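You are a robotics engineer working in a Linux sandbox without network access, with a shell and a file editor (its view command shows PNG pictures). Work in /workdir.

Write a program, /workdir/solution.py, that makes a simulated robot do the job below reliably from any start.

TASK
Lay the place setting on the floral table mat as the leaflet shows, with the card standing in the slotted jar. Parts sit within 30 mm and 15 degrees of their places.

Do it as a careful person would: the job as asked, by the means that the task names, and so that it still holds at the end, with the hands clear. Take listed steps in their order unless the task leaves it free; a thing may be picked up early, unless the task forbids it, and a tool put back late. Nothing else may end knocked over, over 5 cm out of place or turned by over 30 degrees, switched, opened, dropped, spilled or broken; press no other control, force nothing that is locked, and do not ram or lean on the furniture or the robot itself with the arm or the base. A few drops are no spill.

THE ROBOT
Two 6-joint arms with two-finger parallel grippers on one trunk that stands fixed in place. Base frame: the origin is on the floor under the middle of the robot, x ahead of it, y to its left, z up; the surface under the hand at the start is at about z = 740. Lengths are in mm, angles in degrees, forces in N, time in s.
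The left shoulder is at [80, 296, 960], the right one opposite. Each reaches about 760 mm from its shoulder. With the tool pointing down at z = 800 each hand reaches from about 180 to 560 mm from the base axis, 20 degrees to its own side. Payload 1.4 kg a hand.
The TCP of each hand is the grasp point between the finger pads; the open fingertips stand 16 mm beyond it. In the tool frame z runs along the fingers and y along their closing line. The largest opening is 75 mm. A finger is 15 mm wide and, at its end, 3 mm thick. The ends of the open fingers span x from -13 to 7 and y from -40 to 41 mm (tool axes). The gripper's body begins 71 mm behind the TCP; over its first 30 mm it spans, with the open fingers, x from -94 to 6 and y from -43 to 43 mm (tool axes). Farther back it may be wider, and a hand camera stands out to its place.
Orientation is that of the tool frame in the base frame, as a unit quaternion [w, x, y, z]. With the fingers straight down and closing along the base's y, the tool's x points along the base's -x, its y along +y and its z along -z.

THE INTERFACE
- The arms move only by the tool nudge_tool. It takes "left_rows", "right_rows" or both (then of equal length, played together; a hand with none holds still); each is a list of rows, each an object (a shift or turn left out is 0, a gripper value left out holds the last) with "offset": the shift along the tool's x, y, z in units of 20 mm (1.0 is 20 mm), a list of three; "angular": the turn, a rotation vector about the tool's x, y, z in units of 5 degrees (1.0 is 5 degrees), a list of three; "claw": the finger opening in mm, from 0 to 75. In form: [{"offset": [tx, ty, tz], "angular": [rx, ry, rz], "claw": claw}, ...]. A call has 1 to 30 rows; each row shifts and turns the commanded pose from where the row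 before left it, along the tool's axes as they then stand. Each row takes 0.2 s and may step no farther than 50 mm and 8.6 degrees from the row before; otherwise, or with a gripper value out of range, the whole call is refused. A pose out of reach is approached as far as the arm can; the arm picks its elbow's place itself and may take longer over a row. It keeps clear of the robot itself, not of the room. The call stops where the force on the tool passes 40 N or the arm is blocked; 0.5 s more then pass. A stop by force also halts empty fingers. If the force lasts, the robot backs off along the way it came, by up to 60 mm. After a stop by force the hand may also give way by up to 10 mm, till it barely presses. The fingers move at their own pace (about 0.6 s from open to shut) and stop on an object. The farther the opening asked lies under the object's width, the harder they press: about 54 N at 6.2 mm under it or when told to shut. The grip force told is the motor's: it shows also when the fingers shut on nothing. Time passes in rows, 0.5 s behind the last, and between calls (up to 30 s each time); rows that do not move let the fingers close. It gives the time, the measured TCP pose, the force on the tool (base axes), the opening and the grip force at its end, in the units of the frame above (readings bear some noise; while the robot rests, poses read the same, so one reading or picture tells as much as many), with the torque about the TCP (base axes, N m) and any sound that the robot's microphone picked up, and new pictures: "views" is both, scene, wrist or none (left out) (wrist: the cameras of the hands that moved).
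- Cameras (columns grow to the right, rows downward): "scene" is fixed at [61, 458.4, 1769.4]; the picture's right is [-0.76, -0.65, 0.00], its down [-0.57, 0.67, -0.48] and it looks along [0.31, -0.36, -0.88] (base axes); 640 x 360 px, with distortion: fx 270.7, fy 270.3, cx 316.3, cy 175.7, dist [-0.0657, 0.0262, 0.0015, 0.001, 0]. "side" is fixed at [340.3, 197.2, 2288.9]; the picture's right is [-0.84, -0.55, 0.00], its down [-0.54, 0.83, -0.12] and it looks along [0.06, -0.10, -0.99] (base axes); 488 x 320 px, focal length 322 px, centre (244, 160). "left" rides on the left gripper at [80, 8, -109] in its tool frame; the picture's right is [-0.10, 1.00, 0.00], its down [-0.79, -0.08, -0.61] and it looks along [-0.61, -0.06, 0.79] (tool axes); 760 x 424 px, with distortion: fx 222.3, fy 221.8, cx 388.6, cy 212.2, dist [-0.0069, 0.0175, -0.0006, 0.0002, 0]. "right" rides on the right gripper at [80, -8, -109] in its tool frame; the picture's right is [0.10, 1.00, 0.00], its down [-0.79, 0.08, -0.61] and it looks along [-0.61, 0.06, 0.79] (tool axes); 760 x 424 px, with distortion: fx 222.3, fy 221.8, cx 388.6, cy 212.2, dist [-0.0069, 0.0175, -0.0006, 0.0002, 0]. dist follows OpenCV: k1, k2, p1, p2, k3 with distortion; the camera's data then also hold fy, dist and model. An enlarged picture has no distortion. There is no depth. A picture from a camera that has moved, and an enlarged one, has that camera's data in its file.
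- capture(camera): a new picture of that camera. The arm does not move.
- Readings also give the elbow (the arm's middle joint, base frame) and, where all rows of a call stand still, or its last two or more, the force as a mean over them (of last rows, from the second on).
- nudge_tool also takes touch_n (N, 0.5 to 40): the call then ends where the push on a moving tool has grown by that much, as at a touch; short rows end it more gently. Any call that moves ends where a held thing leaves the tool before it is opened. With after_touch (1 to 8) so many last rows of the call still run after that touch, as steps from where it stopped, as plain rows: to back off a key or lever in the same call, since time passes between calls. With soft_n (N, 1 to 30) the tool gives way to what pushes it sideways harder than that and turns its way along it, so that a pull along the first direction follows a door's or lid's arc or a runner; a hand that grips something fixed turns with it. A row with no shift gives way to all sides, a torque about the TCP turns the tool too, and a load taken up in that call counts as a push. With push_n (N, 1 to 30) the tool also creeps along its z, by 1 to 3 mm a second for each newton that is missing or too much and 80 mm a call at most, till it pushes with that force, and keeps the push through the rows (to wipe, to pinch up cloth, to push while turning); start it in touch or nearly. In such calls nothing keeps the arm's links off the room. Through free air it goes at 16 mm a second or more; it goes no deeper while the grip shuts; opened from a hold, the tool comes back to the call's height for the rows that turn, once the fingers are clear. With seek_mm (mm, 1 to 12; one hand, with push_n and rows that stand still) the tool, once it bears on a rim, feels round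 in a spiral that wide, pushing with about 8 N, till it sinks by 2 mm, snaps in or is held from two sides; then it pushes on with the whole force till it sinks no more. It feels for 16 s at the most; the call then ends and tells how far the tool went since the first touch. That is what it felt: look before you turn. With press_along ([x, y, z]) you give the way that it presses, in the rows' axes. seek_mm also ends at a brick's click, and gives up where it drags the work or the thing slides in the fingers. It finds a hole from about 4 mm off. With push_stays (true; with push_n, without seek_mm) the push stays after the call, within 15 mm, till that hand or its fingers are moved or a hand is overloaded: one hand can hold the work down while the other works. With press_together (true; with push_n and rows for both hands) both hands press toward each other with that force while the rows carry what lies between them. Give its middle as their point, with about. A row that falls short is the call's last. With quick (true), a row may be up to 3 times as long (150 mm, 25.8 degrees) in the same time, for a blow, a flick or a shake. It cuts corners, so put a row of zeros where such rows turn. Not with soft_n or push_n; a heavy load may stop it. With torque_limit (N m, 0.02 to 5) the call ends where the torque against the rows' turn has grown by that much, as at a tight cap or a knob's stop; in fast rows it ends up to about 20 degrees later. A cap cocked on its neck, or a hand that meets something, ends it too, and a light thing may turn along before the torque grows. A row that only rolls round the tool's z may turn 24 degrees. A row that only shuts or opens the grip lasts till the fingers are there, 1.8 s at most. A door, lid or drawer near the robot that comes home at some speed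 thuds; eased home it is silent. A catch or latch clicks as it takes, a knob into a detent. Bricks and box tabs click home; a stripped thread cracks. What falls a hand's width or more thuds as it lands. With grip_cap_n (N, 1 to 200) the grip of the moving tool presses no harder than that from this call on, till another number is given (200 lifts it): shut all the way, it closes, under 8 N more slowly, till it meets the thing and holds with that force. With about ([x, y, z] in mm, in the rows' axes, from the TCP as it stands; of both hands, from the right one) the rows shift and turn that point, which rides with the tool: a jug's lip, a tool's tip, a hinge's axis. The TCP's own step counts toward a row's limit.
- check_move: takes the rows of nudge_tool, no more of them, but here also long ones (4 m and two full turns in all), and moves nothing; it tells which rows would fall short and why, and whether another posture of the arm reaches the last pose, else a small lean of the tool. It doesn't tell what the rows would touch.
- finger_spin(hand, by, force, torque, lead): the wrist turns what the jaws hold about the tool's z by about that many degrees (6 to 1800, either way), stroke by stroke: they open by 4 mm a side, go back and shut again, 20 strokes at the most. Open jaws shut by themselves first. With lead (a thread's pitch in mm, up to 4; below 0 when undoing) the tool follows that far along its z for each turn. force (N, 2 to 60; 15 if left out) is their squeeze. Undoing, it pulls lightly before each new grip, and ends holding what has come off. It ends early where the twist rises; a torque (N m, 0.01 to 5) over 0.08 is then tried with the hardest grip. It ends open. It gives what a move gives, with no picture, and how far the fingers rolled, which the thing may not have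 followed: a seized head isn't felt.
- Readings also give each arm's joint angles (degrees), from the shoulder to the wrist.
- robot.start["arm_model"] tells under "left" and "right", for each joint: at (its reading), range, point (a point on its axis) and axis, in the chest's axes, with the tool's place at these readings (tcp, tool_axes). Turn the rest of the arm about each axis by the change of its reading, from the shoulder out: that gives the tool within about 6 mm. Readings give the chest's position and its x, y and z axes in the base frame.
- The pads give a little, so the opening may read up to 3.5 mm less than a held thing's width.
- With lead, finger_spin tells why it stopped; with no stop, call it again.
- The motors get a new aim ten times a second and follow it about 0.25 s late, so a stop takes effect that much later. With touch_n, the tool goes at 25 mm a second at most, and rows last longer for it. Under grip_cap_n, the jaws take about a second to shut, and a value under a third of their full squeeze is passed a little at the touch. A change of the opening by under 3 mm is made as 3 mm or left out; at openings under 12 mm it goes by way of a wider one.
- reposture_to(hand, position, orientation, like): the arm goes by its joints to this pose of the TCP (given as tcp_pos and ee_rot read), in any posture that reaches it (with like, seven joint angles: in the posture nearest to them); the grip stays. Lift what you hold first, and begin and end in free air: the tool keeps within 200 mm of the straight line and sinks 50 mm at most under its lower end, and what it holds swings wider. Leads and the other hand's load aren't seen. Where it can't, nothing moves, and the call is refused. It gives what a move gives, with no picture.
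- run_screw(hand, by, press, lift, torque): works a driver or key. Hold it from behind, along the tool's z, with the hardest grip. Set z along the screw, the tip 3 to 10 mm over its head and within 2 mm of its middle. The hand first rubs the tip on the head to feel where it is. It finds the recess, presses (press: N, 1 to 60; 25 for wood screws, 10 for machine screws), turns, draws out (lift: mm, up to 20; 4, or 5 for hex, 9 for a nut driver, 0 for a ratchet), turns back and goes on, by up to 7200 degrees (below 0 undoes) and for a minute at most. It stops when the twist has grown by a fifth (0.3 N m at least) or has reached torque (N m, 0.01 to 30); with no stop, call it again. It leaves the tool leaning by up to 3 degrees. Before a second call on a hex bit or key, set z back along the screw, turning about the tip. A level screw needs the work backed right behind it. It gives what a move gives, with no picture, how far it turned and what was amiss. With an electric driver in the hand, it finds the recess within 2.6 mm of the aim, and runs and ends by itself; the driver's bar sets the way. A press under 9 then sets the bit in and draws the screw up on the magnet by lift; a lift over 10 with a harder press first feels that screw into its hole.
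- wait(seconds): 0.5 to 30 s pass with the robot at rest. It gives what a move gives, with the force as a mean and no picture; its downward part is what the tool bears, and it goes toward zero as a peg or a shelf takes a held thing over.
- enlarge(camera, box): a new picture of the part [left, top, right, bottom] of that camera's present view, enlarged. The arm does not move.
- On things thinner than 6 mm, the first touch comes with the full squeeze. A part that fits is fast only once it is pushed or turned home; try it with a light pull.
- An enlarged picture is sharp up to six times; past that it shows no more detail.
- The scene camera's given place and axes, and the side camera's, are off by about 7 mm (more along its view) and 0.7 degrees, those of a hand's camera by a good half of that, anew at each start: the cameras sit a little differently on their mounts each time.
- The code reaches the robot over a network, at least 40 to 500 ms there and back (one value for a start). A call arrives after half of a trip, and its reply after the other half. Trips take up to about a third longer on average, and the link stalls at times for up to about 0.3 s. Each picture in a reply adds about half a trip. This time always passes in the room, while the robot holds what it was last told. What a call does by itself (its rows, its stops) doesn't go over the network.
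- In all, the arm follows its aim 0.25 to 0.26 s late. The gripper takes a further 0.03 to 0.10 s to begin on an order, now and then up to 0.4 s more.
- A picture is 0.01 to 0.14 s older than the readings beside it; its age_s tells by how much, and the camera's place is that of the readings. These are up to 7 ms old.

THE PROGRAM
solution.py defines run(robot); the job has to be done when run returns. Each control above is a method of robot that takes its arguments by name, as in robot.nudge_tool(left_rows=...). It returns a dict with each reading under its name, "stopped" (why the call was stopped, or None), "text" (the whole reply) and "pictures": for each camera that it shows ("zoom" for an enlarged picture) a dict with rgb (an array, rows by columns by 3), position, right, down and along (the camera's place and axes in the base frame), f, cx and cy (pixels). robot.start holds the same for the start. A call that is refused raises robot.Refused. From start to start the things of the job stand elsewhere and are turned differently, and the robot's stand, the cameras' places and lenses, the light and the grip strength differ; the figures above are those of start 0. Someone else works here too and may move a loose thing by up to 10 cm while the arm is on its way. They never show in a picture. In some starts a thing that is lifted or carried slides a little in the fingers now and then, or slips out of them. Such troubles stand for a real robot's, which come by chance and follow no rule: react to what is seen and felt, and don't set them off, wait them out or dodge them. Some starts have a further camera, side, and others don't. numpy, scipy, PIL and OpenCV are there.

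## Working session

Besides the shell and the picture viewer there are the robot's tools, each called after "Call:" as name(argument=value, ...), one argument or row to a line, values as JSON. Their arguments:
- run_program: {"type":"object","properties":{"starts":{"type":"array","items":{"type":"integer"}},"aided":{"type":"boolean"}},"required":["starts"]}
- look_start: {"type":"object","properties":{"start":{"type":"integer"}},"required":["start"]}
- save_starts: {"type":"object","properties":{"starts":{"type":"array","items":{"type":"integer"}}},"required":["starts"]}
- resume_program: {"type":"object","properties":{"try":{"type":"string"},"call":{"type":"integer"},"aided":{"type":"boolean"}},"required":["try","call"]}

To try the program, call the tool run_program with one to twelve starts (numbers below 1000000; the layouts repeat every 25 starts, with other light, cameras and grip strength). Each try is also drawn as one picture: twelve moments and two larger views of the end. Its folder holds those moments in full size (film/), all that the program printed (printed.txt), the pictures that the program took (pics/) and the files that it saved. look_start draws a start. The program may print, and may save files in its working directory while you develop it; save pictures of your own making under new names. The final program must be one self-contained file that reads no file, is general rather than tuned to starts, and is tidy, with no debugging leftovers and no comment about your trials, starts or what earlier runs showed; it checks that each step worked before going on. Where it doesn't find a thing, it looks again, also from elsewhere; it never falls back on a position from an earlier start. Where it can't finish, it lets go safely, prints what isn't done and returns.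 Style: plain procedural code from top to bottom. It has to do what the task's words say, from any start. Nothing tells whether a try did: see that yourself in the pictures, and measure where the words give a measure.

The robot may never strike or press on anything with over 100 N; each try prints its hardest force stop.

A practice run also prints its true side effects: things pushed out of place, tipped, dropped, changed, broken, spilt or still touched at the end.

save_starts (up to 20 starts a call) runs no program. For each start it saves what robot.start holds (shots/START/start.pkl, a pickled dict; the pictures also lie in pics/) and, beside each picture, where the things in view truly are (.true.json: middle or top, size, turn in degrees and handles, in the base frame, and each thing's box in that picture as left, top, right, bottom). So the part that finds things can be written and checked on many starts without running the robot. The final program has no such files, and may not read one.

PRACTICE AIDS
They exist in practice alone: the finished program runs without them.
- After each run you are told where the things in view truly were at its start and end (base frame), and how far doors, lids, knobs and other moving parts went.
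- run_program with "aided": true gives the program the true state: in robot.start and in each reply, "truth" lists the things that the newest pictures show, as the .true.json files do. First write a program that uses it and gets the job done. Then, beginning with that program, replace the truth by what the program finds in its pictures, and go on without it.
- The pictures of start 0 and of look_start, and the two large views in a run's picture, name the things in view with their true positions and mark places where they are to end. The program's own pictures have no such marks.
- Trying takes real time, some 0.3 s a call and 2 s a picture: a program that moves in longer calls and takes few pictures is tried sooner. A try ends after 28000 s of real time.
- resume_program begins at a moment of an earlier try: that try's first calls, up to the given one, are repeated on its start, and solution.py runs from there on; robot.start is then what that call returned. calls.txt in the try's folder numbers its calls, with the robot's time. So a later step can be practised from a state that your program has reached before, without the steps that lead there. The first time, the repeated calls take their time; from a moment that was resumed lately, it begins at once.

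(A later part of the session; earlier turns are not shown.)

```bash
cd /workdir; cat src/50_see.py src/55_find.py
```

```text
# ---------------------------------------------------------------- finding things in pictures

KINDS = ("yellow", "gold", "blue", "green", "pale", "edge", "dark")
# The headings, and the heights above the table, at which a thing is searched for.
TURNS = {"mat": range(-15, 16, 3), "leaflet": range(-15, 16, 3), "rest": range(-90, 90, 6), "jar": range(-90, 90, 15),
         "card": range(-90, 90, 8), "block": range(-90, 90, 6), "fork": range(0, 360, 5), "spoon": range(0, 360, 5)}
HEIGHTS = {"big plate": (30, 3), "small plate": (30, 5), "fork": (2, 16), "spoon": (2, 16), "card": (7,), "block": (0,)}


def ramp(value, low, high):
    return np.clip((value - low) / (high - low), 0, 1)


def tints(rgb):
    """Red against green and green against blue."""
    return -np.diff(np.log(rgb + 8), axis=-1)


def learn_wood(views):
    """The tint of the bare table in these views, against which all colours are judged."""
    points = apply(S.things["table"], grid(np.arange(-200, 460, 15), np.arange(-600, 601, 15), [0]))
    seen = []
    for view in views:
        pixels = project(view, points)
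        seen.append(tints(sample(view.rgb, pixels[None])[0, in_mask(view.free, pixels)]))
    seen = np.vstack(seen)
    return np.median(seen[seen.sum(1) > np.percentile(seen.sum(1), 80) - 0.2], axis=0)


def kind_maps(view):
    """For each pixel, how much it is of each of the KINDS, from 0 to 1."""
    if not hasattr(view, "maps"):
        per_mm = view.lens["f"] / max(1.15 * (view.pose[2, 3] - TABLE - 15), 100)
        blur = max(0.6 * per_mm, 0.7)
        rgb = cv2.GaussianBlur(view.rgb, (0, 0), blur)
        red, warm = np.moveaxis(tints(rgb) - S.wood[view.hand], -1, 0)
        yellow = np.minimum(warm - 1.3 * red, 1.5 * warm)
        blue, green = ramp(-warm, 0.48, 0.6), ramp(np.minimum(-red - 0.1, warm - 1.3 * red - 0.1), 0.1, 0.22)
        level = np.log(rgb + 20)
        slope = np.sqrt(sum(cv2.Sobel(level, -1, *axis) ** 2 for axis in ((1, 0), (0, 1))).max(-1)) / 8 * blur
        size = 2 * int(4 * per_mm + 1) + 1
        valley = cv2.morphologyEx(level[..., 0], cv2.MORPH_BLACKHAT, np.ones((size, size)))
        pale = ramp(-red - warm, 0.15, 0.4) * (1 - blue) * (1 - green)
        view.maps = np.stack([ramp(yellow, 0.06, 0.16), ramp(yellow, 0.26, 0.4), blue, green, pale,
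                              slope ** 2 / (slope ** 2 + 0.035 ** 2), ramp(valley, 0.15, 0.7)], -1).astype(np.float32)
    return view.maps


def rings(*radii_and_heights):
    return np.vstack([ring(radius, height, 24) @ turn(2, 7 * radius)[:3, :3] for radius, height in radii_and_heights])


def pattern(*zones):
    """Points of a thing with the kind of pixel that is expected there (weight over 0) or not expected (under 0)."""
    points = np.vstack([points for _, _, points in zones])
    kinds = np.concatenate([[KINDS.index(kind)] * len(points) for kind, _, points in zones])
    weights = np.concatenate([[weight / len(points)] * len(points) for _, weight, points in zones])
    return SimpleNamespace(points=points, kinds=kinds, weights=weights / weights[weights > 0].sum())


def cutlery_pattern(head_x, head_half_width):
    x, y = np.random.default_rng(0).uniform((-104, -27), (104, 27), (1500, 2)).T
    half = np.interp(x, (-101, -100, 9, 12, *head_x), (-9, 6.5, 6.5, 2.5, *head_half_width))
    points, beyond, head = np.c_[x, y, np.full(len(x), 6.5)], np.abs(y) - half, x > 30
    return pattern(("yellow", 1, points[(beyond < 0) & ~head]), ("yellow", -1, points[(beyond > 0) & (beyond < 7) & ~head]),
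                   ("yellow", 0.6, points[(beyond < 0) & (beyond > -6) & head]), ("gold", 0.2, points[(beyond < 0) & head]),
                   ("yellow", -0.8, points[(beyond > 0) & (beyond < 7) & head]))


def card_frame(*margins):
    """Points at these distances outside the card's outline, in its plane."""
    sides = grid([0], np.outer((-1, 1), 40 + np.array(margins)).ravel(), np.arange(15, 55, 4))
    return np.vstack([sides, grid([0], np.arange(-38, 39, 4), 55 + np.array(margins))])


PATTERNS = {
    "mat": pattern(("pale", 1, np.vstack([mat_border(MAT_HALF - inset)[0][::2] for inset in (3, 16)])),
                   ("pale", -1, np.vstack([mat_border(MAT_HALF + outset)[0][::2] for outset in (3, 10)]))),
    "leaflet": pattern(
        ("pale", 1, grid([0], np.arange(-200, 201, 20), (4, 10, 30)) @ turn(1, -LEAFLET_LEAN)[:3, :3]),
        ("pale", 1, grid([0], (-206, -198, 198, 206), np.arange(10, 200, 20)) @ turn(1, -LEAFLET_LEAN)[:3, :3]),
        ("pale", -1, grid((-4, -10, -18), np.arange(-200, 201, 20), [0])),
        ("pale", -1, grid([0], (-222, -214, 214, 222), np.arange(0, 100, 10)) @ turn(1, -LEAFLET_LEAN)[:3, :3])),
    "big plate": pattern(("blue", 1, rings((108, 11), (110, 12), (113, 13), (126, 17), (128, 18), (129, 18.5))),
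                         ("blue", -1, rings((95, 6), (103, 9), (105, 10), (132, 20), (134, 20), (140, 20)))),
    "small plate": pattern(("pale", 1, rings((90, 14), (98, 18), (102, 19), (103, 20))),
                           ("pale", -1, rings((106, 20), (108, 20), (112, 20))),
                           ("edge", 1, rings((80, 10), (90, 14), (96, 17), (101, 19), (103, 20), (104, 20))),
                           ("edge", -0.7, rings((108, 20), (110, 20), (114, 20)))),
    "bowl": pattern(("pale", 1, rings((30, 67), (55, 67), (62, 67), (64, 67))), ("pale", -0.7, rings((68, 67), (70, 67), (75, 67))),
                    ("edge", 1, rings((65.5, 67), (66, 67), (66.5, 67))), ("edge", -1.3, rings((45, 67), (56, 67), (60, 67), (62, 67)))),
    "glass": pattern(("green", 1, rings((15, 100), (26, 100), (29, 100), (10, 60), (20, 20))),
                     ("green", -1, rings((32, 100), (34, 100), (39, 100))),
                     ("edge", 0.5, rings((30, 100), (31, 100))), ("edge", -0.5, rings((24, 100), (36, 100)))),
    "rest": pattern(("blue", 1, grid(np.arange(-47, 48, 15.6), (-82, -70, 70, 82), [18])),
                    ("blue", 1, grid((-47, -38, 0, 38, 47), np.arange(-60, 61, 20), [8])),
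                    ("blue", -1, grid(np.arange(-45, 46, 15), (-96, -89, 89, 96), [12])),
                    ("blue", -1, grid((-61, -54, 54, 61), np.arange(-75, 76, 25), [8]))),
    "jar": pattern(("pale", 1, rings((8, 43), (14, 43), (19, 33))), ("pale", -0.6, rings((28, 28), (33, 28))),
                   ("edge", 1, rings((15.3, 43), (18, 38), (21, 31))), ("edge", -0.7, rings((31, 28), (35, 28))),
                   ("edge", -0.7, grid((-10, -8, -6, 6, 8, 10), (-6, -3, 0, 3, 6), [43])),
                   ("dark", 1, grid((-0.6, 0, 0.6), np.arange(-14, 15, 2), [41]))),
    "card": pattern(("pale", 1, card_frame(-1.5, -4, -9, -18)), ("pale", -0.7, card_frame(1.5, 4, 9)),
                    ("pale", -0.6, grid(np.arange(-16, 17, 8), (-47, 47), [13])), ("blue", -1, card_frame(2, 7)),
                    ("edge", 0.6, card_frame(0, -5)), ("edge", -0.6, card_frame(6, 10))),
    "slotted card": pattern(("dark", 1, card_frame(-4)), ("edge", 0.6, card_frame(-4)),
                            ("edge", 0.6, grid([0], np.arange(-20, 21, 4), (34, 37, 40))),
                            ("edge", -1.2, grid([0], np.arange(-30, 31, 5), (19, 22, 25))),
                            ("edge", -0.6, grid([0], (-30, -27, 27, 30), np.arange(28, 44, 4)))),
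    "block": pattern(("dark", 1, grid((-0.7, 0, 0.7), np.arange(-39, 40, 3), [19.5])),
                     ("edge", 1, grid((-1.5, 1.5), np.arange(-39, 40, 3), [19.5])),
                     ("edge", 0.6, np.vstack([grid((-20, 20), np.arange(-48, 49, 8), [20]), grid((-14, -5, 5, 14), (-50, 50), [20])])),
                     ("edge", -1.5, grid((-14, -9, 9, 14), np.arange(-42, 43, 7), [20])), ("dark", -0.5, grid([0], (-47, -44, 44, 47), [20])),
                     ("pale", -1, grid((-12, 12), np.arange(-42, 43, 14), [20]))),
    "spoon": cutlery_pattern((32, 35, 41, 51, 64, 77, 87, 93, 96, 97), (2.5, 8.5, 14, 18.3, 20, 18.3, 14, 8.5, 0, -9)),
    "fork": cutlery_pattern((29, 38, 50, 73, 96, 97), (2.5, 8, 13, 11.5, 10, -9)),
}


def trust(name, view, points, faces):
    """How much a view tells about points of a thing: nothing where they are hidden, more where they show large
    and from above. The card tells little when it is not seen from one of the directions that it may face."""
    distance = norm(view.pose[:3, 3] - points, axis=-1)
    rays = (view.pose[:3, 3] - points) / distance[:, None]
    seen = in_mask(view.free, project(view, points))
    seen[seen] = ~hidden(view.pose[:3, 3], points[seen], screens(name))
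    facing = 0.2 + np.minimum(8 * ((rays @ faces) ** 2).mean(-1), 3) if name == "card" else 1
    return seen * facing * np.minimum(view.lens["f"] / distance, 2) * np.clip(rays[:, 2], 0, 0.85) ** 3


def kinds_at(view, points, kinds):
    maps = kind_maps(view)
    u, v = np.moveaxis(np.rint(project(view, points)).astype(int), -1, 0)
    return maps[np.clip(v, 0, len(maps) - 1), np.clip(u, 0, maps.shape[1] - 1), kinds]


def screens(name):
    """The things that may hide a thing."""
    return all_but(name, "rest", "walls", "unseen", *CUTLERY, *SUPPORTS, *STANDS.get(name, ()))


def fit(name, pose, views, reach, rounds=12, in_depth=False):
    """The pose near the given one at which a thing's pattern fits the views best, its score and the share seen."""
    slotted = name == "card" and pose[2, 3] > TABLE + 20
    shape, in_depth = PATTERNS["slotted card" if slotted else name], in_depth or slotted
    shares = np.array([trust(name, view, apply(pose, shape.points), pose[:3, :1]) for view in views])
    shares /= np.maximum(shares.sum(0), 0.1)
    used = [(view, share * shape.weights) for view, share in zip(views, shares) if share.mean() > 0.03]
    seen = (np.abs(shape.weights) @ sum(shares)) / np.abs(shape.weights).sum()
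    spread = reach * np.array([1, 1, 1.7 * in_depth, (name in TURNS) * 60 / bounds(name)[1][:2].max(), 1.3 * in_depth])
    middle, scatter = np.zeros(5), np.eye(5)
    random = np.random.default_rng(0)
    for _ in range(rounds):
        tried = np.vstack([middle, random.multivariate_normal(middle, scatter, 120)])
        x, y, z, yaw, pitch = (tried * spread).T
        poses = shift(x, y, z) @ pose @ turn(2, yaw) @ turn(1, pitch)
        scores = sum((kinds_at(view, apply(poses, shape.points), shape.kinds) @ weights for view, weights in used), np.zeros(121))
        best = tried[np.argsort(0.004 * (tried ** 2).sum(1) - scores)[:20]]
        middle, scatter = best.mean(0), 0.35 * scatter + 0.65 * np.cov(best.T)
    return SimpleNamespace(pose=poses[0], score=scores[0] / max(seen, 0.6), seen=seen)


def guesses(name, views, centre, reach, heights):
    """The most promising poses of a thing on the table within reach of a centre."""
    step = 4.0
    shape = PATTERNS[name]
    low, high = (apply(S.things["table"], [bounds("table")[side]])[0, :2] for side in (0, 1))
    xs, ys = (np.arange(max(c - reach, a + 20), min(c + reach, b - 20), step) for c, a, b in zip(centre, low, high))
    pad = int(norm(shape.points[:, :2], axis=1).max() / step) + 2
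    wide = [axis[0] + step * np.arange(-pad, len(axis) + pad) for axis in (xs, ys)]
    coarse = grid(wide[0][::4], wide[1][::4], [TABLE + heights[0] + shape.points[:, 2].mean()])
    shares = [trust(name, view, coarse, np.eye(3)[:, :2]).reshape(len(wide[0][::4]), -1) for view in views]
    total = np.maximum(sum(shares), 0.1)
    used = [(view, np.kron(share / total, np.ones((4, 4)))[:len(wide[0]), :len(wide[1])])
            for view, share in zip(views, shares) if share.any()]
    blind = 0.5 * (1 - sum((share for _, share in used), np.zeros((len(wide[0]), len(wide[1]))))).astype(np.float32)
    layers, found = {}, []
    kept = np.random.default_rng(0).choice(len(shape.points), 150, p=np.abs(shape.weights) / np.abs(shape.weights).sum())
    for height in heights:
        for yaw in TURNS.get(name, [0]):
            score = np.zeros((len(xs), len(ys)), np.float32)
            for (x, y, z), kind, weight in zip(apply(turn(2, yaw), shape.points[kept]), shape.kinds[kept], shape.weights[kept]):
                z = TABLE + 6 * round((height + z) / 6)
                if z not in layers:
                    points = grid(*wide, [z]).reshape(len(wide[0]), -1, 3)
                    layers[z] = np.zeros((len(KINDS),) + points.shape[:2], np.float32)
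                    for view, share in used:
                        layers[z][:, share > 0] += kinds_at(view, points[share > 0], slice(None)).T * share[share > 0]
                i, j = pad + round(x / step), pad + round(y / step)
                window = np.s_[i:i + len(xs), j:j + len(ys)]
                score += layers[z][kind][window] if weight > 0 else -layers[z][kind][window] - blind[window]
            for i, j in np.argwhere((score == cv2.dilate(score, np.ones((11, 11)))) & (score > max(0.7 * score.max(), 0))):
                found.append((score[i, j], xs[i], ys[j], TABLE + height, yaw))
    best = []
    for _, x, y, z, yaw in sorted(found, reverse=True):
        if len(best) < 12 and all(np.hypot(x - a, y - b) > 25 or abs(wrap(yaw - c)) > 25 for a, b, _, c in best):
            best.append((x, y, z, yaw))
    return [standing(*spot) for spot in best]


def put_on_support(name, pose):
    """The pose with the height of what the thing stands on there."""
    height = ground(pose[:3, 3]) if name != "mat" else MAT_TOP
    for stand, rise in STANDS.get(name, {}).items():
        if stand in S.things and apart(pose, S.things[stand]) < bounds(stand)[1][0]:
            height = max(height, S.things[stand][2, 3] + rise)
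    return standing(*pose[:2, 3], height, yaw_of(pose))


def resting(pose):
    """The pose that a piece of cutlery takes there, on the two highest supports before and behind its middle."""
    along = np.arange(-94.0, 85, 6)
    level = standing(*pose[:2, 3], TABLE, yaw_of(pose))
    columns = apply(level, grid(along, (-3, 3), np.arange(30))).reshape(len(along), -1, 3)
    supports = [name for name in ("mat", "rest", "block", *PLATES) if name in S.things]
    tops = np.where(room_distance(columns, supports) < 0.5, columns[..., 2], TABLE).max(1) - TABLE
    back, front = along < 0, along > 0
    slopes = (tops[front] - tops[back, None]) / (along[front] - along[back, None])
    heights = tops[back, None] - slopes * along[back, None]
    return level @ shift(0, 0, heights.max()) @ turn(1, -np.degrees(np.arctan(slopes.flat[heights.argmax()])))


def refit(name, pose, views):
    """A fine fit. Cutlery gets the height at which it must rest, unless it clearly lies higher."""
    found = free = fit(name, pose, views, 2, 10, name in CUTLERY)
    if name in CUTLERY:
        for reach in (4, 2):
            found = fit(name, resting(found.pose), views, reach, 6)
        found.pose = resting(found.pose)
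    return free if (free.pose - found.pose)[2, 3] > 22 and free.score > found.score else found


def occupied(name, pose):
    """Whether another known thing is where the middle of this one would be."""
    if name in CUTLERY:
        other = S.things.get(CUTLERY[name == "spoon"])
        return other is not None and (np.abs(apply(inv(other) @ pose, grid((-50, 50), [0], [0]))[:, :2]) < (130, 6)).all()
    stack = next((stack for stack in STACKS if name in stack), ())
    others = all_but(name, "walls", "unseen", *SUPPORTS, *CUTLERY, *stack)
    column = apply(pose, grid([0], [0], np.arange(1, bounds(name)[1][2], 3)))
    return name not in ("mat", "leaflet") and room_distance(column, others).min() < 0


def search(name, views, centre, reach):
    """The fits of a thing within reach of a centre, the best first."""
    poses = guesses(name, views, centre, reach, HEIGHTS.get(name, (4,)))
    poses = [pose if name in CUTLERY or name == "card" or pose[2, 3] > TABLE + 20 else put_on_support(name, pose) for pose in poses]
    poses = [pose for pose in poses if not occupied(name, pose)][:5]
    if name in S.things and norm(S.things[name][:2, 3] - centre) < reach:
        poses.append(S.things[name])
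    fits = sorted((fit(name, pose, views, 4, 6, name in CUTLERY) for pose in poses), key=lambda found: -found.score)
    distinct = [found for i, found in enumerate(fits) if all(apart(found.pose, other.pose) > 20 for other in fits[:i])]
    return sorted((refit(name, found.pose, views) for found in distinct[:3] if found.score > 0.15), key=lambda found: -found.score)


# ---------------------------------------------------------------- keeping track of things

LIKELY, SURE, PLAIN = 0.3, 0.42, 0.56


def hand_for(pose):
    """The hand that looks at a place."""
    return S.working if S.working and abs(pose[1, 3]) < 130 else HANDS[int(pose[1, 3] < 0)]


def believe(name, pose):
    """Note where a thing is, and with it the stand that it must be on."""
    S.things[name] = pose
    if name in PLATES and pose[2, 3] > TABLE + 20:
        S.things[name.replace("plate", "riser")] = shift(0, 0, -30) @ pose
    if name == "card" and pose[2, 3] < TABLE + 20:
        S.things["block"] = shift(0, 0, -7) @ pose


def mistaken(name, found, views):
    """Whether what was found as the fork is rather the spoon, or the other way round."""
    return name in CUTLERY and fit(CUTLERY[name == "spoon"], found.pose, views, 2, 10).score > found.score + 0.03


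def confirm(name, known=True):
    """Look closely at a thing where it is believed to be, and put the belief right. False if it is not there.
    A poorer fit will do for a known thing that shows just where it is expected."""
    for _ in range(2):
        believed, views, fits = S.things[name], [], []
        for _ in range(4):
            view = look_at(hand_for(believed), name, views)
            views += [view] if view else []
            fits = search(name, views, believed[:2, 3], 50) if len(views) >= 2 else []
            fits = [found for found in fits if not mistaken(name, found, views)]
            if len(views) >= 2 and (not fits or fits[0].seen > 0.7 and not LIKELY < fits[0].score < SURE):
                break
        if not fits or fits[0].score < (LIKELY if known and apart(fits[0].pose, believed) < 8 else SURE):
            return False
        believe(name, fits[0].pose)
        if apart(believed, fits[0].pose) < 25:
            break
    return True


def pick_out(name, views, centre, reach, closely):
    """Search the views for a thing and note where it is. False if it is not in them."""
    before = dict(S.things)
    S.things.pop(name, None)
    for found in search(name, views, centre, reach):
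        believe(name, found.pose)
        if found.score > PLAIN and not closely or found.score > LIKELY and confirm(name, False):
            return True
    S.things = before
    return False


def find_anywhere(name, views, closely):
    """Search the whole table for a thing, with new views from elsewhere for as long as it does not show."""
    centre, reach = (S.things["mat"][:2, 3] + (270, 0), 160) if name == "leaflet" else (S.things["table"][:2, 3], 900)
    for _ in range(3):
        if views and pick_out(name, views, centre, reach, closely):
            return
        views = [view for hand in HANDS for view in sweep(hand, table_points(hand), 4)]
    raise Unfinished(f"the {name} is not to be found")


def locate(name):
    """Make sure where a thing is now: where it was, near there, or anywhere."""
    if name in CUTLERY and apart(S.things[name], S.things["rest"]) < 160:
        confirm("rest")
    if not confirm(name):
        believed = S.things[name]
        views = sweep(hand_for(believed), believed[:3, 3] + grid(*[np.arange(-180, 181, 60)] * 2, [0]), 3)
        if not pick_out(name, views, believed[:2, 3], 200, True):
            find_anywhere(name, [], True)


def glance(name, pose, reach, hands=HANDS):
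    """Fit a thing near a pose in new pictures of those cameras that see it from where they are; None if none does."""
    points = apply(pose, PATTERNS[name].points[::5])
    views = [take_view(hand, outline(name, pose, 25)) for hand in hands
             if sight(hand, true_camera(hand, read_joints(hand))[None], points).mean() > 0.06]
    found = fit(name, pose, views, reach) if views else None
    return found if found and found.seen > 0.3 else None


def mat_views():
    """Wide views of the mat; if they show it moved, the belief is put right."""
    mat = S.things["mat"]
    points = apply(mat, grid(np.arange(-170, 171, 68), np.arange(-225, 226, 75), [0]))
    views = sweep(S.working or "left", points, 3)
    for found in search("mat", views, mat[:2, 3], 130)[:1]:
        if found.score > SURE and norm(apply(found.pose @ inv(mat), points) - points, axis=1).max() > 9:
            S.things["mat"] = found.pose
    return views


def check_mat():
    found = glance("mat", S.things["mat"], 4, [S.working or "left"])
    if found and (found.score < SURE or apart(found.pose, S.things["mat"]) > 8):
        mat_views()


def survey():
    """Find everything on the table."""
    views = []
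    for hand in HANDS[::-1]:
        views += sweep(hand, table_points(hand), 5)
        S.wood[hand] = learn_wood([view for view in views if view.hand == hand])
    for name in ("leaflet", *PLATES, "bowl", "glass", "rest", "jar", "card"):
        find_anywhere(name, views, False)
    del S.things["unseen"]
    for name in CUTLERY:
        find_anywhere(name, views, True)
```

```bash
cd /workdir; cat src/60_plan.py
```

```text
# ---------------------------------------------------------------- choosing grasps and moves

# For each part: its width where it is held, the opening to come and go with, and the openings that tell it is held.
WIDTHS = {"big plate": 4, "small plate": 4, "bowl": 4, "fork": 13, "spoon": 13, "glass": 62, "jar": 46, "card": 1,
          "block": 68}
OPENINGS = {"big plate": 24, "small plate": 24, "bowl": 26, "fork": 30, "spoon": 30, "glass": 75, "jar": 70, "card": 54,
            "block": 68}
PUSH_OPENINGS = {"card": 12, "block": 68}
HELD_WIDTHS = {"big plate": (1.5, 10), "small plate": (1.5, 10), "bowl": (1.5, 11), "fork": (7, 17), "spoon": (7, 17),
               "glass": (52, 67), "jar": (36, 52), "card": (-1, 4)}
PLATE_TIP = {"big plate": 2.5, "small plate": 4.0}
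LIFT, PRESS = 25.0, 8.0
PUSH_RADIUS, NEAR_HOME = 82.0, 30.0


def grasps(name):
    """Tool poses in a part's frame as the fingers come to it and as they then hold it, and a cost for each."""
    around, sides, zero = np.arange(0, 360, 10), (0, 180), [0]
    # Columns: azimuth, grip point (x, y, z), lean, tilt about the closing line, flip, twist and lean forced on the part.
    if name in PLATES:
        inner, edge = np.array(PROFILES[name][0][-2:])
        radius, height = edge + 10 * (inner - edge) / norm(inner - edge)
        lean = -np.degrees(np.arctan2(*(edge - inner)))
        skews = zero if S.things[name][2, 3] > TABLE + 20 else (0, 5)
        rows = grid(around, zero, [radius], [height], [lean], np.arange(-40, 41, 10), sides, zero, skews)
    elif name == "bowl":
        rows = grid(around, zero, [62], [58], [-17], np.arange(-45, 46, 15), sides, zero, zero)
    elif name in ("glass", "jar"):
        rows = grid(around, zero, zero, [68 if name == "glass" else 23], zero, np.arange(-70, 71, 10), zero, zero, zero)
    elif name in CUTLERY:
        rows = grid(sides, (-82, -58, -34, -10), zero, [6.5], (-24, -18, -9, 0, 9, 18, 24), np.arange(-52.5, 53, 10.5), zero,
                    (-30, -15, 0, 15, 30), zero)
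        rows[:, 1] *= np.cos(np.radians(rows[:, 0]))
    else:
        rows = grid((-90, 90), (-32, -16, 0, 16, 32), zero, [46], zero, np.arange(-60, 61, 15), zero,
                    np.arange(-60, 61, 12), np.arange(-42, 43, 7))
    azimuth, x, y, z, lean, tilt, flip, twist, skew = rows.T
    point = turn(2, azimuth) @ shift(x, y, z)
    fingers = turn(0, lean) @ turn(1, 180 + tilt) @ turn(2, flip)
    cost = np.abs(tilt) / (3 if name in PLATES else 8) + np.hypot(twist, skew) + 25 * (np.hypot(twist, skew) > 0)
    if name in CUTLERY:
        lowest = apply(point @ fingers, fingertips(WIDTHS[name]))[..., 2].min(-1)
        fingers = fingers @ shift(0, 0, (0.5 - lowest) / fingers[:, 2, 2])
        cost += lean ** 2 / 30 + np.abs(np.abs(x) - 10) / 8
    come = point @ turn(2, twist) @ turn(0, skew) @ fingers
    if name == "card":
        across, along, depth = np.moveaxis(apply(inv(come), grid(zero, np.arange(-40, 41, 8), np.arange(15, 56, 8))), -1, 0)
        by_fingers = (depth < 18) & (across < 10) & (across > 0.8 * depth - 20)
        cost += np.abs(x) / 8 + np.maximum(2 * np.abs(skew) - 30, 0) - np.abs(twist) / 3
        cost[(np.abs(along) * by_fingers).max(-1) > OPENINGS[name] / 2 - 2] = np.inf
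    usable = np.isfinite(cost)
    return SimpleNamespace(come=come[usable], hold=(point @ fingers)[usable], cost=cost[usable])


def backed(name, tools):
    """Tool poses from which the fingers come to a part: straight back, or up the slope of a plate's rim."""
    if name not in PLATES:
        return tools @ shift(0, 0, -45)
    x, z = tools[..., 2, 0], tools[..., 2, 2]
    return tools @ shift(37 * x / np.hypot(x, z), 0, 37 * z / np.hypot(x, z))


def opening_for(name, pose):
    """The opening with which to come to a part at this pose or leave it; small where a plate's rim is low."""
    return 13 if name in PLATES and pose[2, 3] < TABLE + 20 else OPENINGS[name]


def overhang(name):
    """How far a part has to be drawn out from under the robot's platform before it can be lifted."""
    points = apply(S.things[name], surface_points(name))
    under = np.abs(points[:, 1]) < bounds("trunk")[1][1] + 15
    return np.max(PLATFORM_FRONT + 12 - points[under, 0], initial=0)


def within_reach(hand, tools):
    error = S.error[hand]
    return joint_margin(hand, solve_joints(inv(foot(hand, error)) @ tools) - error[:6]) > 0


def stance_cost(hand, name, tools, draw_out=0, passing=False):
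    """How awkward it is to take or leave a part with the tool at these poses, or only to pass through them;
    infinite where it cannot be done."""
    cost = np.full(tools.shape[:-2], np.inf)
    near = within_reach(hand, tools)
    tools = tools[near]
    joints = joints_for(hand, np.stack([tools] if passing else [tools, backed(name, tools), shift(draw_out, 0, LIFT) @ tools], 1))
    margin = joint_margin(hand, joints).min(-1)
    room = np.full(len(joints), -1.0)
    width, opening = WIDTHS[name], OPENINGS[name]
    beneath = [other for other in (*SUPPORTS, *STANDS.get(name, ())) if other in S.things]
    for batch in np.array_split(np.flatnonzero(margin > 0), 1 + len(joints) // 1000):
        batch = batch[clearance(hand, joints[batch, 0], width, beneath) > -2.5]
        room[batch] = clearance(hand, joints[batch], opening, all_but(name, *beneath)).min(-1)
    cost[near] = np.where(room > 1, np.maximum(14 - margin, 0) + 1.5 * np.maximum(16 - room, 0), np.inf)
    return cost


def take_costs(name, options):
    """For each hand and each of these grasps, how awkward it is to take the part where it is. A grasp like one that
    has missed costs more."""
    tools = S.things[name] @ options.come
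    repeats = sum(norm((tools - missed) * (60, 60, 60, 1), axis=(1, 2)) < 25 for missed in S.missed)
    return options.cost + 12 * repeats + [stance_cost(hand, name, tools, overhang(name)) for hand in HANDS]


def set_down_tools(name, places, holds):
    """Tool poses for setting a part down. A plate is tipped on its far edge to keep the hand off what is below."""
    tools = places[:, None] @ holds
    if name in PLATES:
        foot_radius = PROFILES[name][0][1][0]
        azimuth = np.degrees(np.arctan2(holds[:, 1, 3], holds[:, 0, 3]))
        edge = turn(2, azimuth) @ shift(-foot_radius, 0, 0)
        tools = places[:, None] @ (edge @ turn(1, -PLATE_TIP[name]) @ inv(edge) @ holds)
    return tools


def place_of(name):
    return S.things["mat"] @ shift(*PLACES[name])


def final_poses(name):
    """The poses in which to lay a part, and a cost for each."""
    place = place_of(name)
    if name == "card":
        jar = S.things["jar"]
        return (jar @ standing(0, 0, STANDS["card"]["jar"], 180 * (abs(yaw_of(jar)) > 90)))[None], np.zeros(1)
    if name == "small plate":
        place = shift(*np.clip((S.things["big plate"] - place)[:2, 3], -10, 10), 0) @ place
    yaws = np.array((-4, 0, 4) if name in CUTLERY else (0, 180) if name == "jar" else range(0, 360, 10))
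    offsets = np.vstack([np.zeros(3), ring(5 if name == "small plate" else 12, 0, 4)])
    poses = place @ shift(*offsets.T)[:, None] @ turn(2, yaws)
    cost = norm(offsets, axis=1)[:, None] + np.abs(yaws) * (name in CUTLERY)
    return poses.reshape(-1, 4, 4), cost.ravel()


def in_the_way(name, pose, names, gap):
    """Which of the named things lie within the gap of the part's outline at this pose, seen from above."""
    outline = cv2.convexHull(apply(pose, surface_points(name))[:, :2].astype(np.float32))
    return [other for other in names
            if max(cv2.pointPolygonTest(outline, tuple(point), True)
                   for point in apply(S.things[other], surface_points(other))[:, :2]) > -gap]


def spare_poses(name):
    """Free poses on the mat or the table where a part can wait, clear of the places that are still to be filled."""
    mat = S.things["mat"]
    spots = grid(np.arange(-170, 331, 50), np.arange(-450, 451, 50), np.arange(0, 360, 30))
    poses = mat @ standing(spots[:, 0], spots[:, 1], 0, spots[:, 2])
    points = apply(poses, surface_points(name))
    on_mat = (np.abs(apply(inv(mat), points)[..., :2]) - MAT_HALF).max(-1)
    poses[on_mat.min(-1) > 0, 2, 3] = TABLE
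    free = (on_mat.max(-1) < -5) | (on_mat.min(-1) > 8)
    free &= (np.abs(apply(inv(S.things["table"]), points)[..., :2] - (130, 0)) < (320, 590)).all((-1, -2))
    free &= room_distance(points, all_but(name, *SUPPORTS)).min(-1) > 18
    free &= norm(points - apply(S.things[name], surface_points(name)), axis=-1).max(-1) > 45
    for other in list(PLACES)[:list(PLACES).index(name) + 1]:
        local = apply(inv(place_of(other)), points)
        free &= distance_to(other, local).min(-1) > (25 if other != name else -FAR)
    return poses[free]


def push_tools(name, side=1):
    """Tool poses in the block's frame just before and at the touch, and a cost for each. With its card in it, the
    block is pushed at one end; the empty block is pushed at its near side with the fingers spread, which also turns it."""
    if name == "card":
        heading, half = turn(2, 90 * side), 50
        yaw, lean, tilt, flip = grid((-15, 0, 15), np.arange(-45, 46, 5), (0, 15, 30, 45), [180]).T
    else:
        heading, half = np.eye(4), 20
        yaw, lean, tilt, flip = grid([0], (-7, 0, 7), np.arange(34, 55, 4), [0]).T
    fingers = turn(2, yaw) @ turn(0, lean) @ turn(1, 180 - tilt) @ turn(2, flip)
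    x, y, z = np.moveaxis(apply(fingers, fingertips(PUSH_OPENINGS[name])), -1, 0)
    come, touch = (heading @ shift(-half - gap - x.max(-1), -y.mean(-1), 4 - z.min(-1)) @ fingers for gap in (12, 0))
    return come, touch, np.abs(yaw) + np.abs(lean) / 4 + tilt / 8


def push_costs(name, ways, come, touch):
    """For each hand, way of the block and pair of tool poses, how awkward the push is at its worst."""
    present, costs = S.things, []
    S.things = {other: pose for other, pose in present.items() if other not in (name, "block")}
    for hand in HANDS:
        cost = stance_cost(hand, name, ways[:, :1] @ come)
        for index in range(ways.shape[1] - 1, 0, -1):
            i, j = np.nonzero(np.isfinite(cost))
            there = stance_cost(hand, name, ways[i, index] @ touch[j], passing=index < ways.shape[1] - 1)
            cost[i, j] = np.maximum(cost[i, j], there)
        costs.append(cost)
    S.things = present
    return np.array(costs)


def plan_push(name, way):
    """How the fingertips push the block along a way of poses, or None."""
    come, touch, cost = push_tools(name, np.sign((inv(way[0]) @ way[-1])[1, 3]))
    blocks = np.concatenate([way[:1]] + [between(a, b, 25) for a, b in zip(way, way[1:])])
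    cost = cost + 2 * push_costs(name, blocks[None], come, touch)[:, 0]
    side, i = np.unravel_index(cost.argmin(), cost.shape)
    if np.isinf(cost.min()):
        return None
    return SimpleNamespace(name=name, hand=HANDS[side], goal=way[-1], take=way[0] @ come[i], stroke=np.array(way) @ touch[i],
                           come=inv(S.things[name]) @ way[0] @ come[i], clear=way[-1] @ come[i])


def block_slides(goal):
    """Whether the block can slide from where it is to this pose without meeting anything."""
    blocks = np.concatenate([S.things["block"][None], between(S.things["block"], goal, 20)])
    gaps = room_distance(apply(blocks, surface_points("block")), all_but("card", "block", "table")).min(-1)
    return gaps.min() > min(gaps[0] - 1.5, 5)


def block_home():
    return S.things["block"] if S.block_home is None else S.block_home


def block_miss(blocks):
    """How far from its home the block is at these poses, with its turn counted in."""
    cosine = np.clip((inv(block_home()) @ blocks)[..., 0, 0], -1, 1)
    return np.hypot(apart(blocks, block_home()), 1.7 * np.degrees(np.arccos(cosine)))


def ways_home(blocks):
    """Ways on which spread fingers can push the empty block toward its home: a curve as tight as it will take, and
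    then straight ahead."""
    relative = inv(blocks) @ block_home()
    yaws = np.degrees(np.arctan2(relative[..., 1, :1], relative[..., 0, :1])) + np.arange(-24, 25, 4)
    pivots = shift(0, np.sign(yaws) * PUSH_RADIUS, 0)
    curves = [blocks[..., None, :, :] @ pivots @ turn(2, share * yaws) @ inv(pivots) for share in np.linspace(0, 1, 5)]
    ends = curves[-1] @ shift(np.maximum((inv(curves[-1]) @ block_home())[..., 0, 3], 0), 0, 0)
    return np.stack([*curves, ends], -3)


def card_exits():
    """A card that leans in its slot wedges there and takes the block along. So where the hand reaches it only aslant,
    it first draws the block nearer and turns it until the card can stand upright. These are the poses in which card
    and block may part, the cheapest first; the hand can push the block back from each."""
    x, y, yaw = grid(np.arange(-110, 21, 10), (-15, 0, 15), np.arange(-63, 64, 7)).T
    blocks = block_home() @ standing(x, y, 0, yaw)
    free = np.array([block_slides(block) for block in blocks])
    cost = np.where(free, np.hypot(x, y) / 6 + np.abs(yaw) / 4, np.inf)
    back, card = free & (block_miss(blocks) > NEAR_HOME), S.things["card"]
    S.things["card"] = final_poses("card")[0][0]
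    ways = ways_home(blocks[back])
    ways = ways[np.arange(len(ways)), block_miss(ways[:, :, -1]).argmin(-1)]
    pushes = push_costs("block", ways[:, [0, 2, 4, 5]], *push_tools("block")[:2]).min((0, 2))
    S.things["card"], miss = card, block_miss(ways[:, -1])
    cost[back] += 10 + miss / 2 + 2 * np.maximum(miss - NEAR_HOME, 0) + pushes / 2
    lean = np.array([0, 4, 12, 20, 30, 40])
    cost = cost[:, None] + lean + 60 * (lean > 4)
    i, j = np.unravel_index(np.argsort(cost, None)[:np.isfinite(cost).sum()], cost.shape)
    cards = blocks[i] @ shift(-20, 0, 0) @ turn(1, -lean[j]) @ shift(20, 0, STANDS["card"]["block"])
    return SimpleNamespace(blocks=blocks[i], cards=cards, cost=cost[i, j])


def plan_lift(move, exits):
    """Note in the move the tool poses by which the part is taken off its place, and what that costs."""
    out = shift([0, move.draw_out], 0, 3) @ move.take if move.draw_out else []
    move.lift = np.array([*out, shift(move.draw_out, 0, 0) @ move.take @ inv(move.hold) @ shift(0, 0, LIFT) @ move.hold])
    if exits:
        tools = exits.cards @ move.hold
        near = np.flatnonzero(within_reach(move.hand, tools))[:80]
        cost = exits.cost[near] + stance_cost(move.hand, "card", tools[near]) / 2
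        move.cost += cost.min(initial=np.inf)
        for i in near[np.argsort(cost)[:1]]:
            move.block, move.lift = exits.blocks[i], shift(0, 0, [0, LIFT + 10]) @ tools[i]


def over(move):
    """The tool's pose before the part is lowered to its goal."""
    return shift(0, 0, LIFT + 12 * (move.name == "card")) @ move.leave


def can_carry(move):
    """Whether there is a way to the part, and on from the lifted part to over its goal; that is noted in the move."""
    pose = S.things.pop(move.name)
    S.load = SimpleNamespace(hand=move.hand, name=move.name, pose=inv(move.hold))
    ends = joints_for(move.hand, np.array([move.lift[-1], over(move)]))
    move.way = find_way(move.hand, *ends, WIDTHS[move.name])
    S.load, S.things[move.name] = None, pose
    before = joints_for(move.hand, backed(move.name, move.take))
    return move.way is not None and find_way(move.hand, parked(move.hand), before, OPENINGS[move.name]) is not None


def shortlist(moves):
    """The moves that are worth a closer check: the cheapest and a spread of others; for the card, one for each hold."""
    moves = sorted(moves, key=lambda move: move.cost)
    if moves and moves[0].name == "card":
        return sorted({(move.hand, move.hold.tobytes()): move for move in moves[::-1]}.values(), key=lambda move: move.cost)
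    return moves[:6] + moves[6:150:6]


def plan_move(name, goals, goal_cost, steps=3):
    """The first move of the cheapest chain of moves that takes a part to one of the goals, or None."""
    options = grasps(name)
    takes = S.things[name] @ options.come
    draw_out = overhang(name)
    take_cost = dict(zip(HANDS, take_costs(name, options)))
    straight = np.isclose(options.come, options.hold).all((-1, -2))
    exits = card_exits() if name == "card" and S.things[name][2, 3] < TABLE + 20 else None
    best, least, steps = None, np.inf, 1 if name == "card" else steps
    for step in range(steps * np.isfinite(list(take_cost.values())).any()):
        candidates = []
        for hand in HANDS:
            usable = np.flatnonzero(np.isfinite(take_cost[hand]))
            leaves = set_down_tools(name, goals, options.hold[usable])
            cost = take_cost[hand][usable] + goal_cost[:, None] + stance_cost(hand, name, leaves)
            goal, grasp = np.nonzero(np.isfinite(cost))
            swing = joints_for(hand, leaves[goal, grasp]) - joints_for(hand, takes[usable[grasp]])
            for total, j, i in zip(cost[goal, grasp] + norm(swing, axis=1) / 25, goal, grasp):
                candidates.append(SimpleNamespace(name=name, hand=hand, cost=total, goal=goals[j], leave=leaves[j, i],
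                                                  take=takes[usable[i]], come=options.come[usable[i]],
                                                  hold=options.hold[usable[i]], last=step == 0, draw_out=draw_out))
        for move in shortlist(candidates):
            if move.cost < least:
                plan_lift(move, exits)
            if move.cost < least and can_carry(move):
                best, least = move, move.cost
        if step == steps - 1 or least < 35 * (step + 1):
            break
        spares, holds = spare_poses(name), options.hold[straight]
        onward = np.full(len(spares), np.inf)
        for hand in HANDS:
            rest = (goal_cost[:, None] + stance_cost(hand, name, goals[:, None] @ holds)).min(0) + options.cost[straight]
            usable = np.argsort(rest)[:min(60, np.isfinite(rest).sum())]
            there = stance_cost(hand, name, spares[:, None] @ holds[usable]) + rest[usable]
            onward = np.minimum(onward, there.min(1, initial=np.inf))
        kept = np.argsort(onward)[:min(250, np.isfinite(onward).sum())]
        goals, goal_cost = spares[kept], onward[kept] + 20
        if not len(kept):
            break
    return best
```

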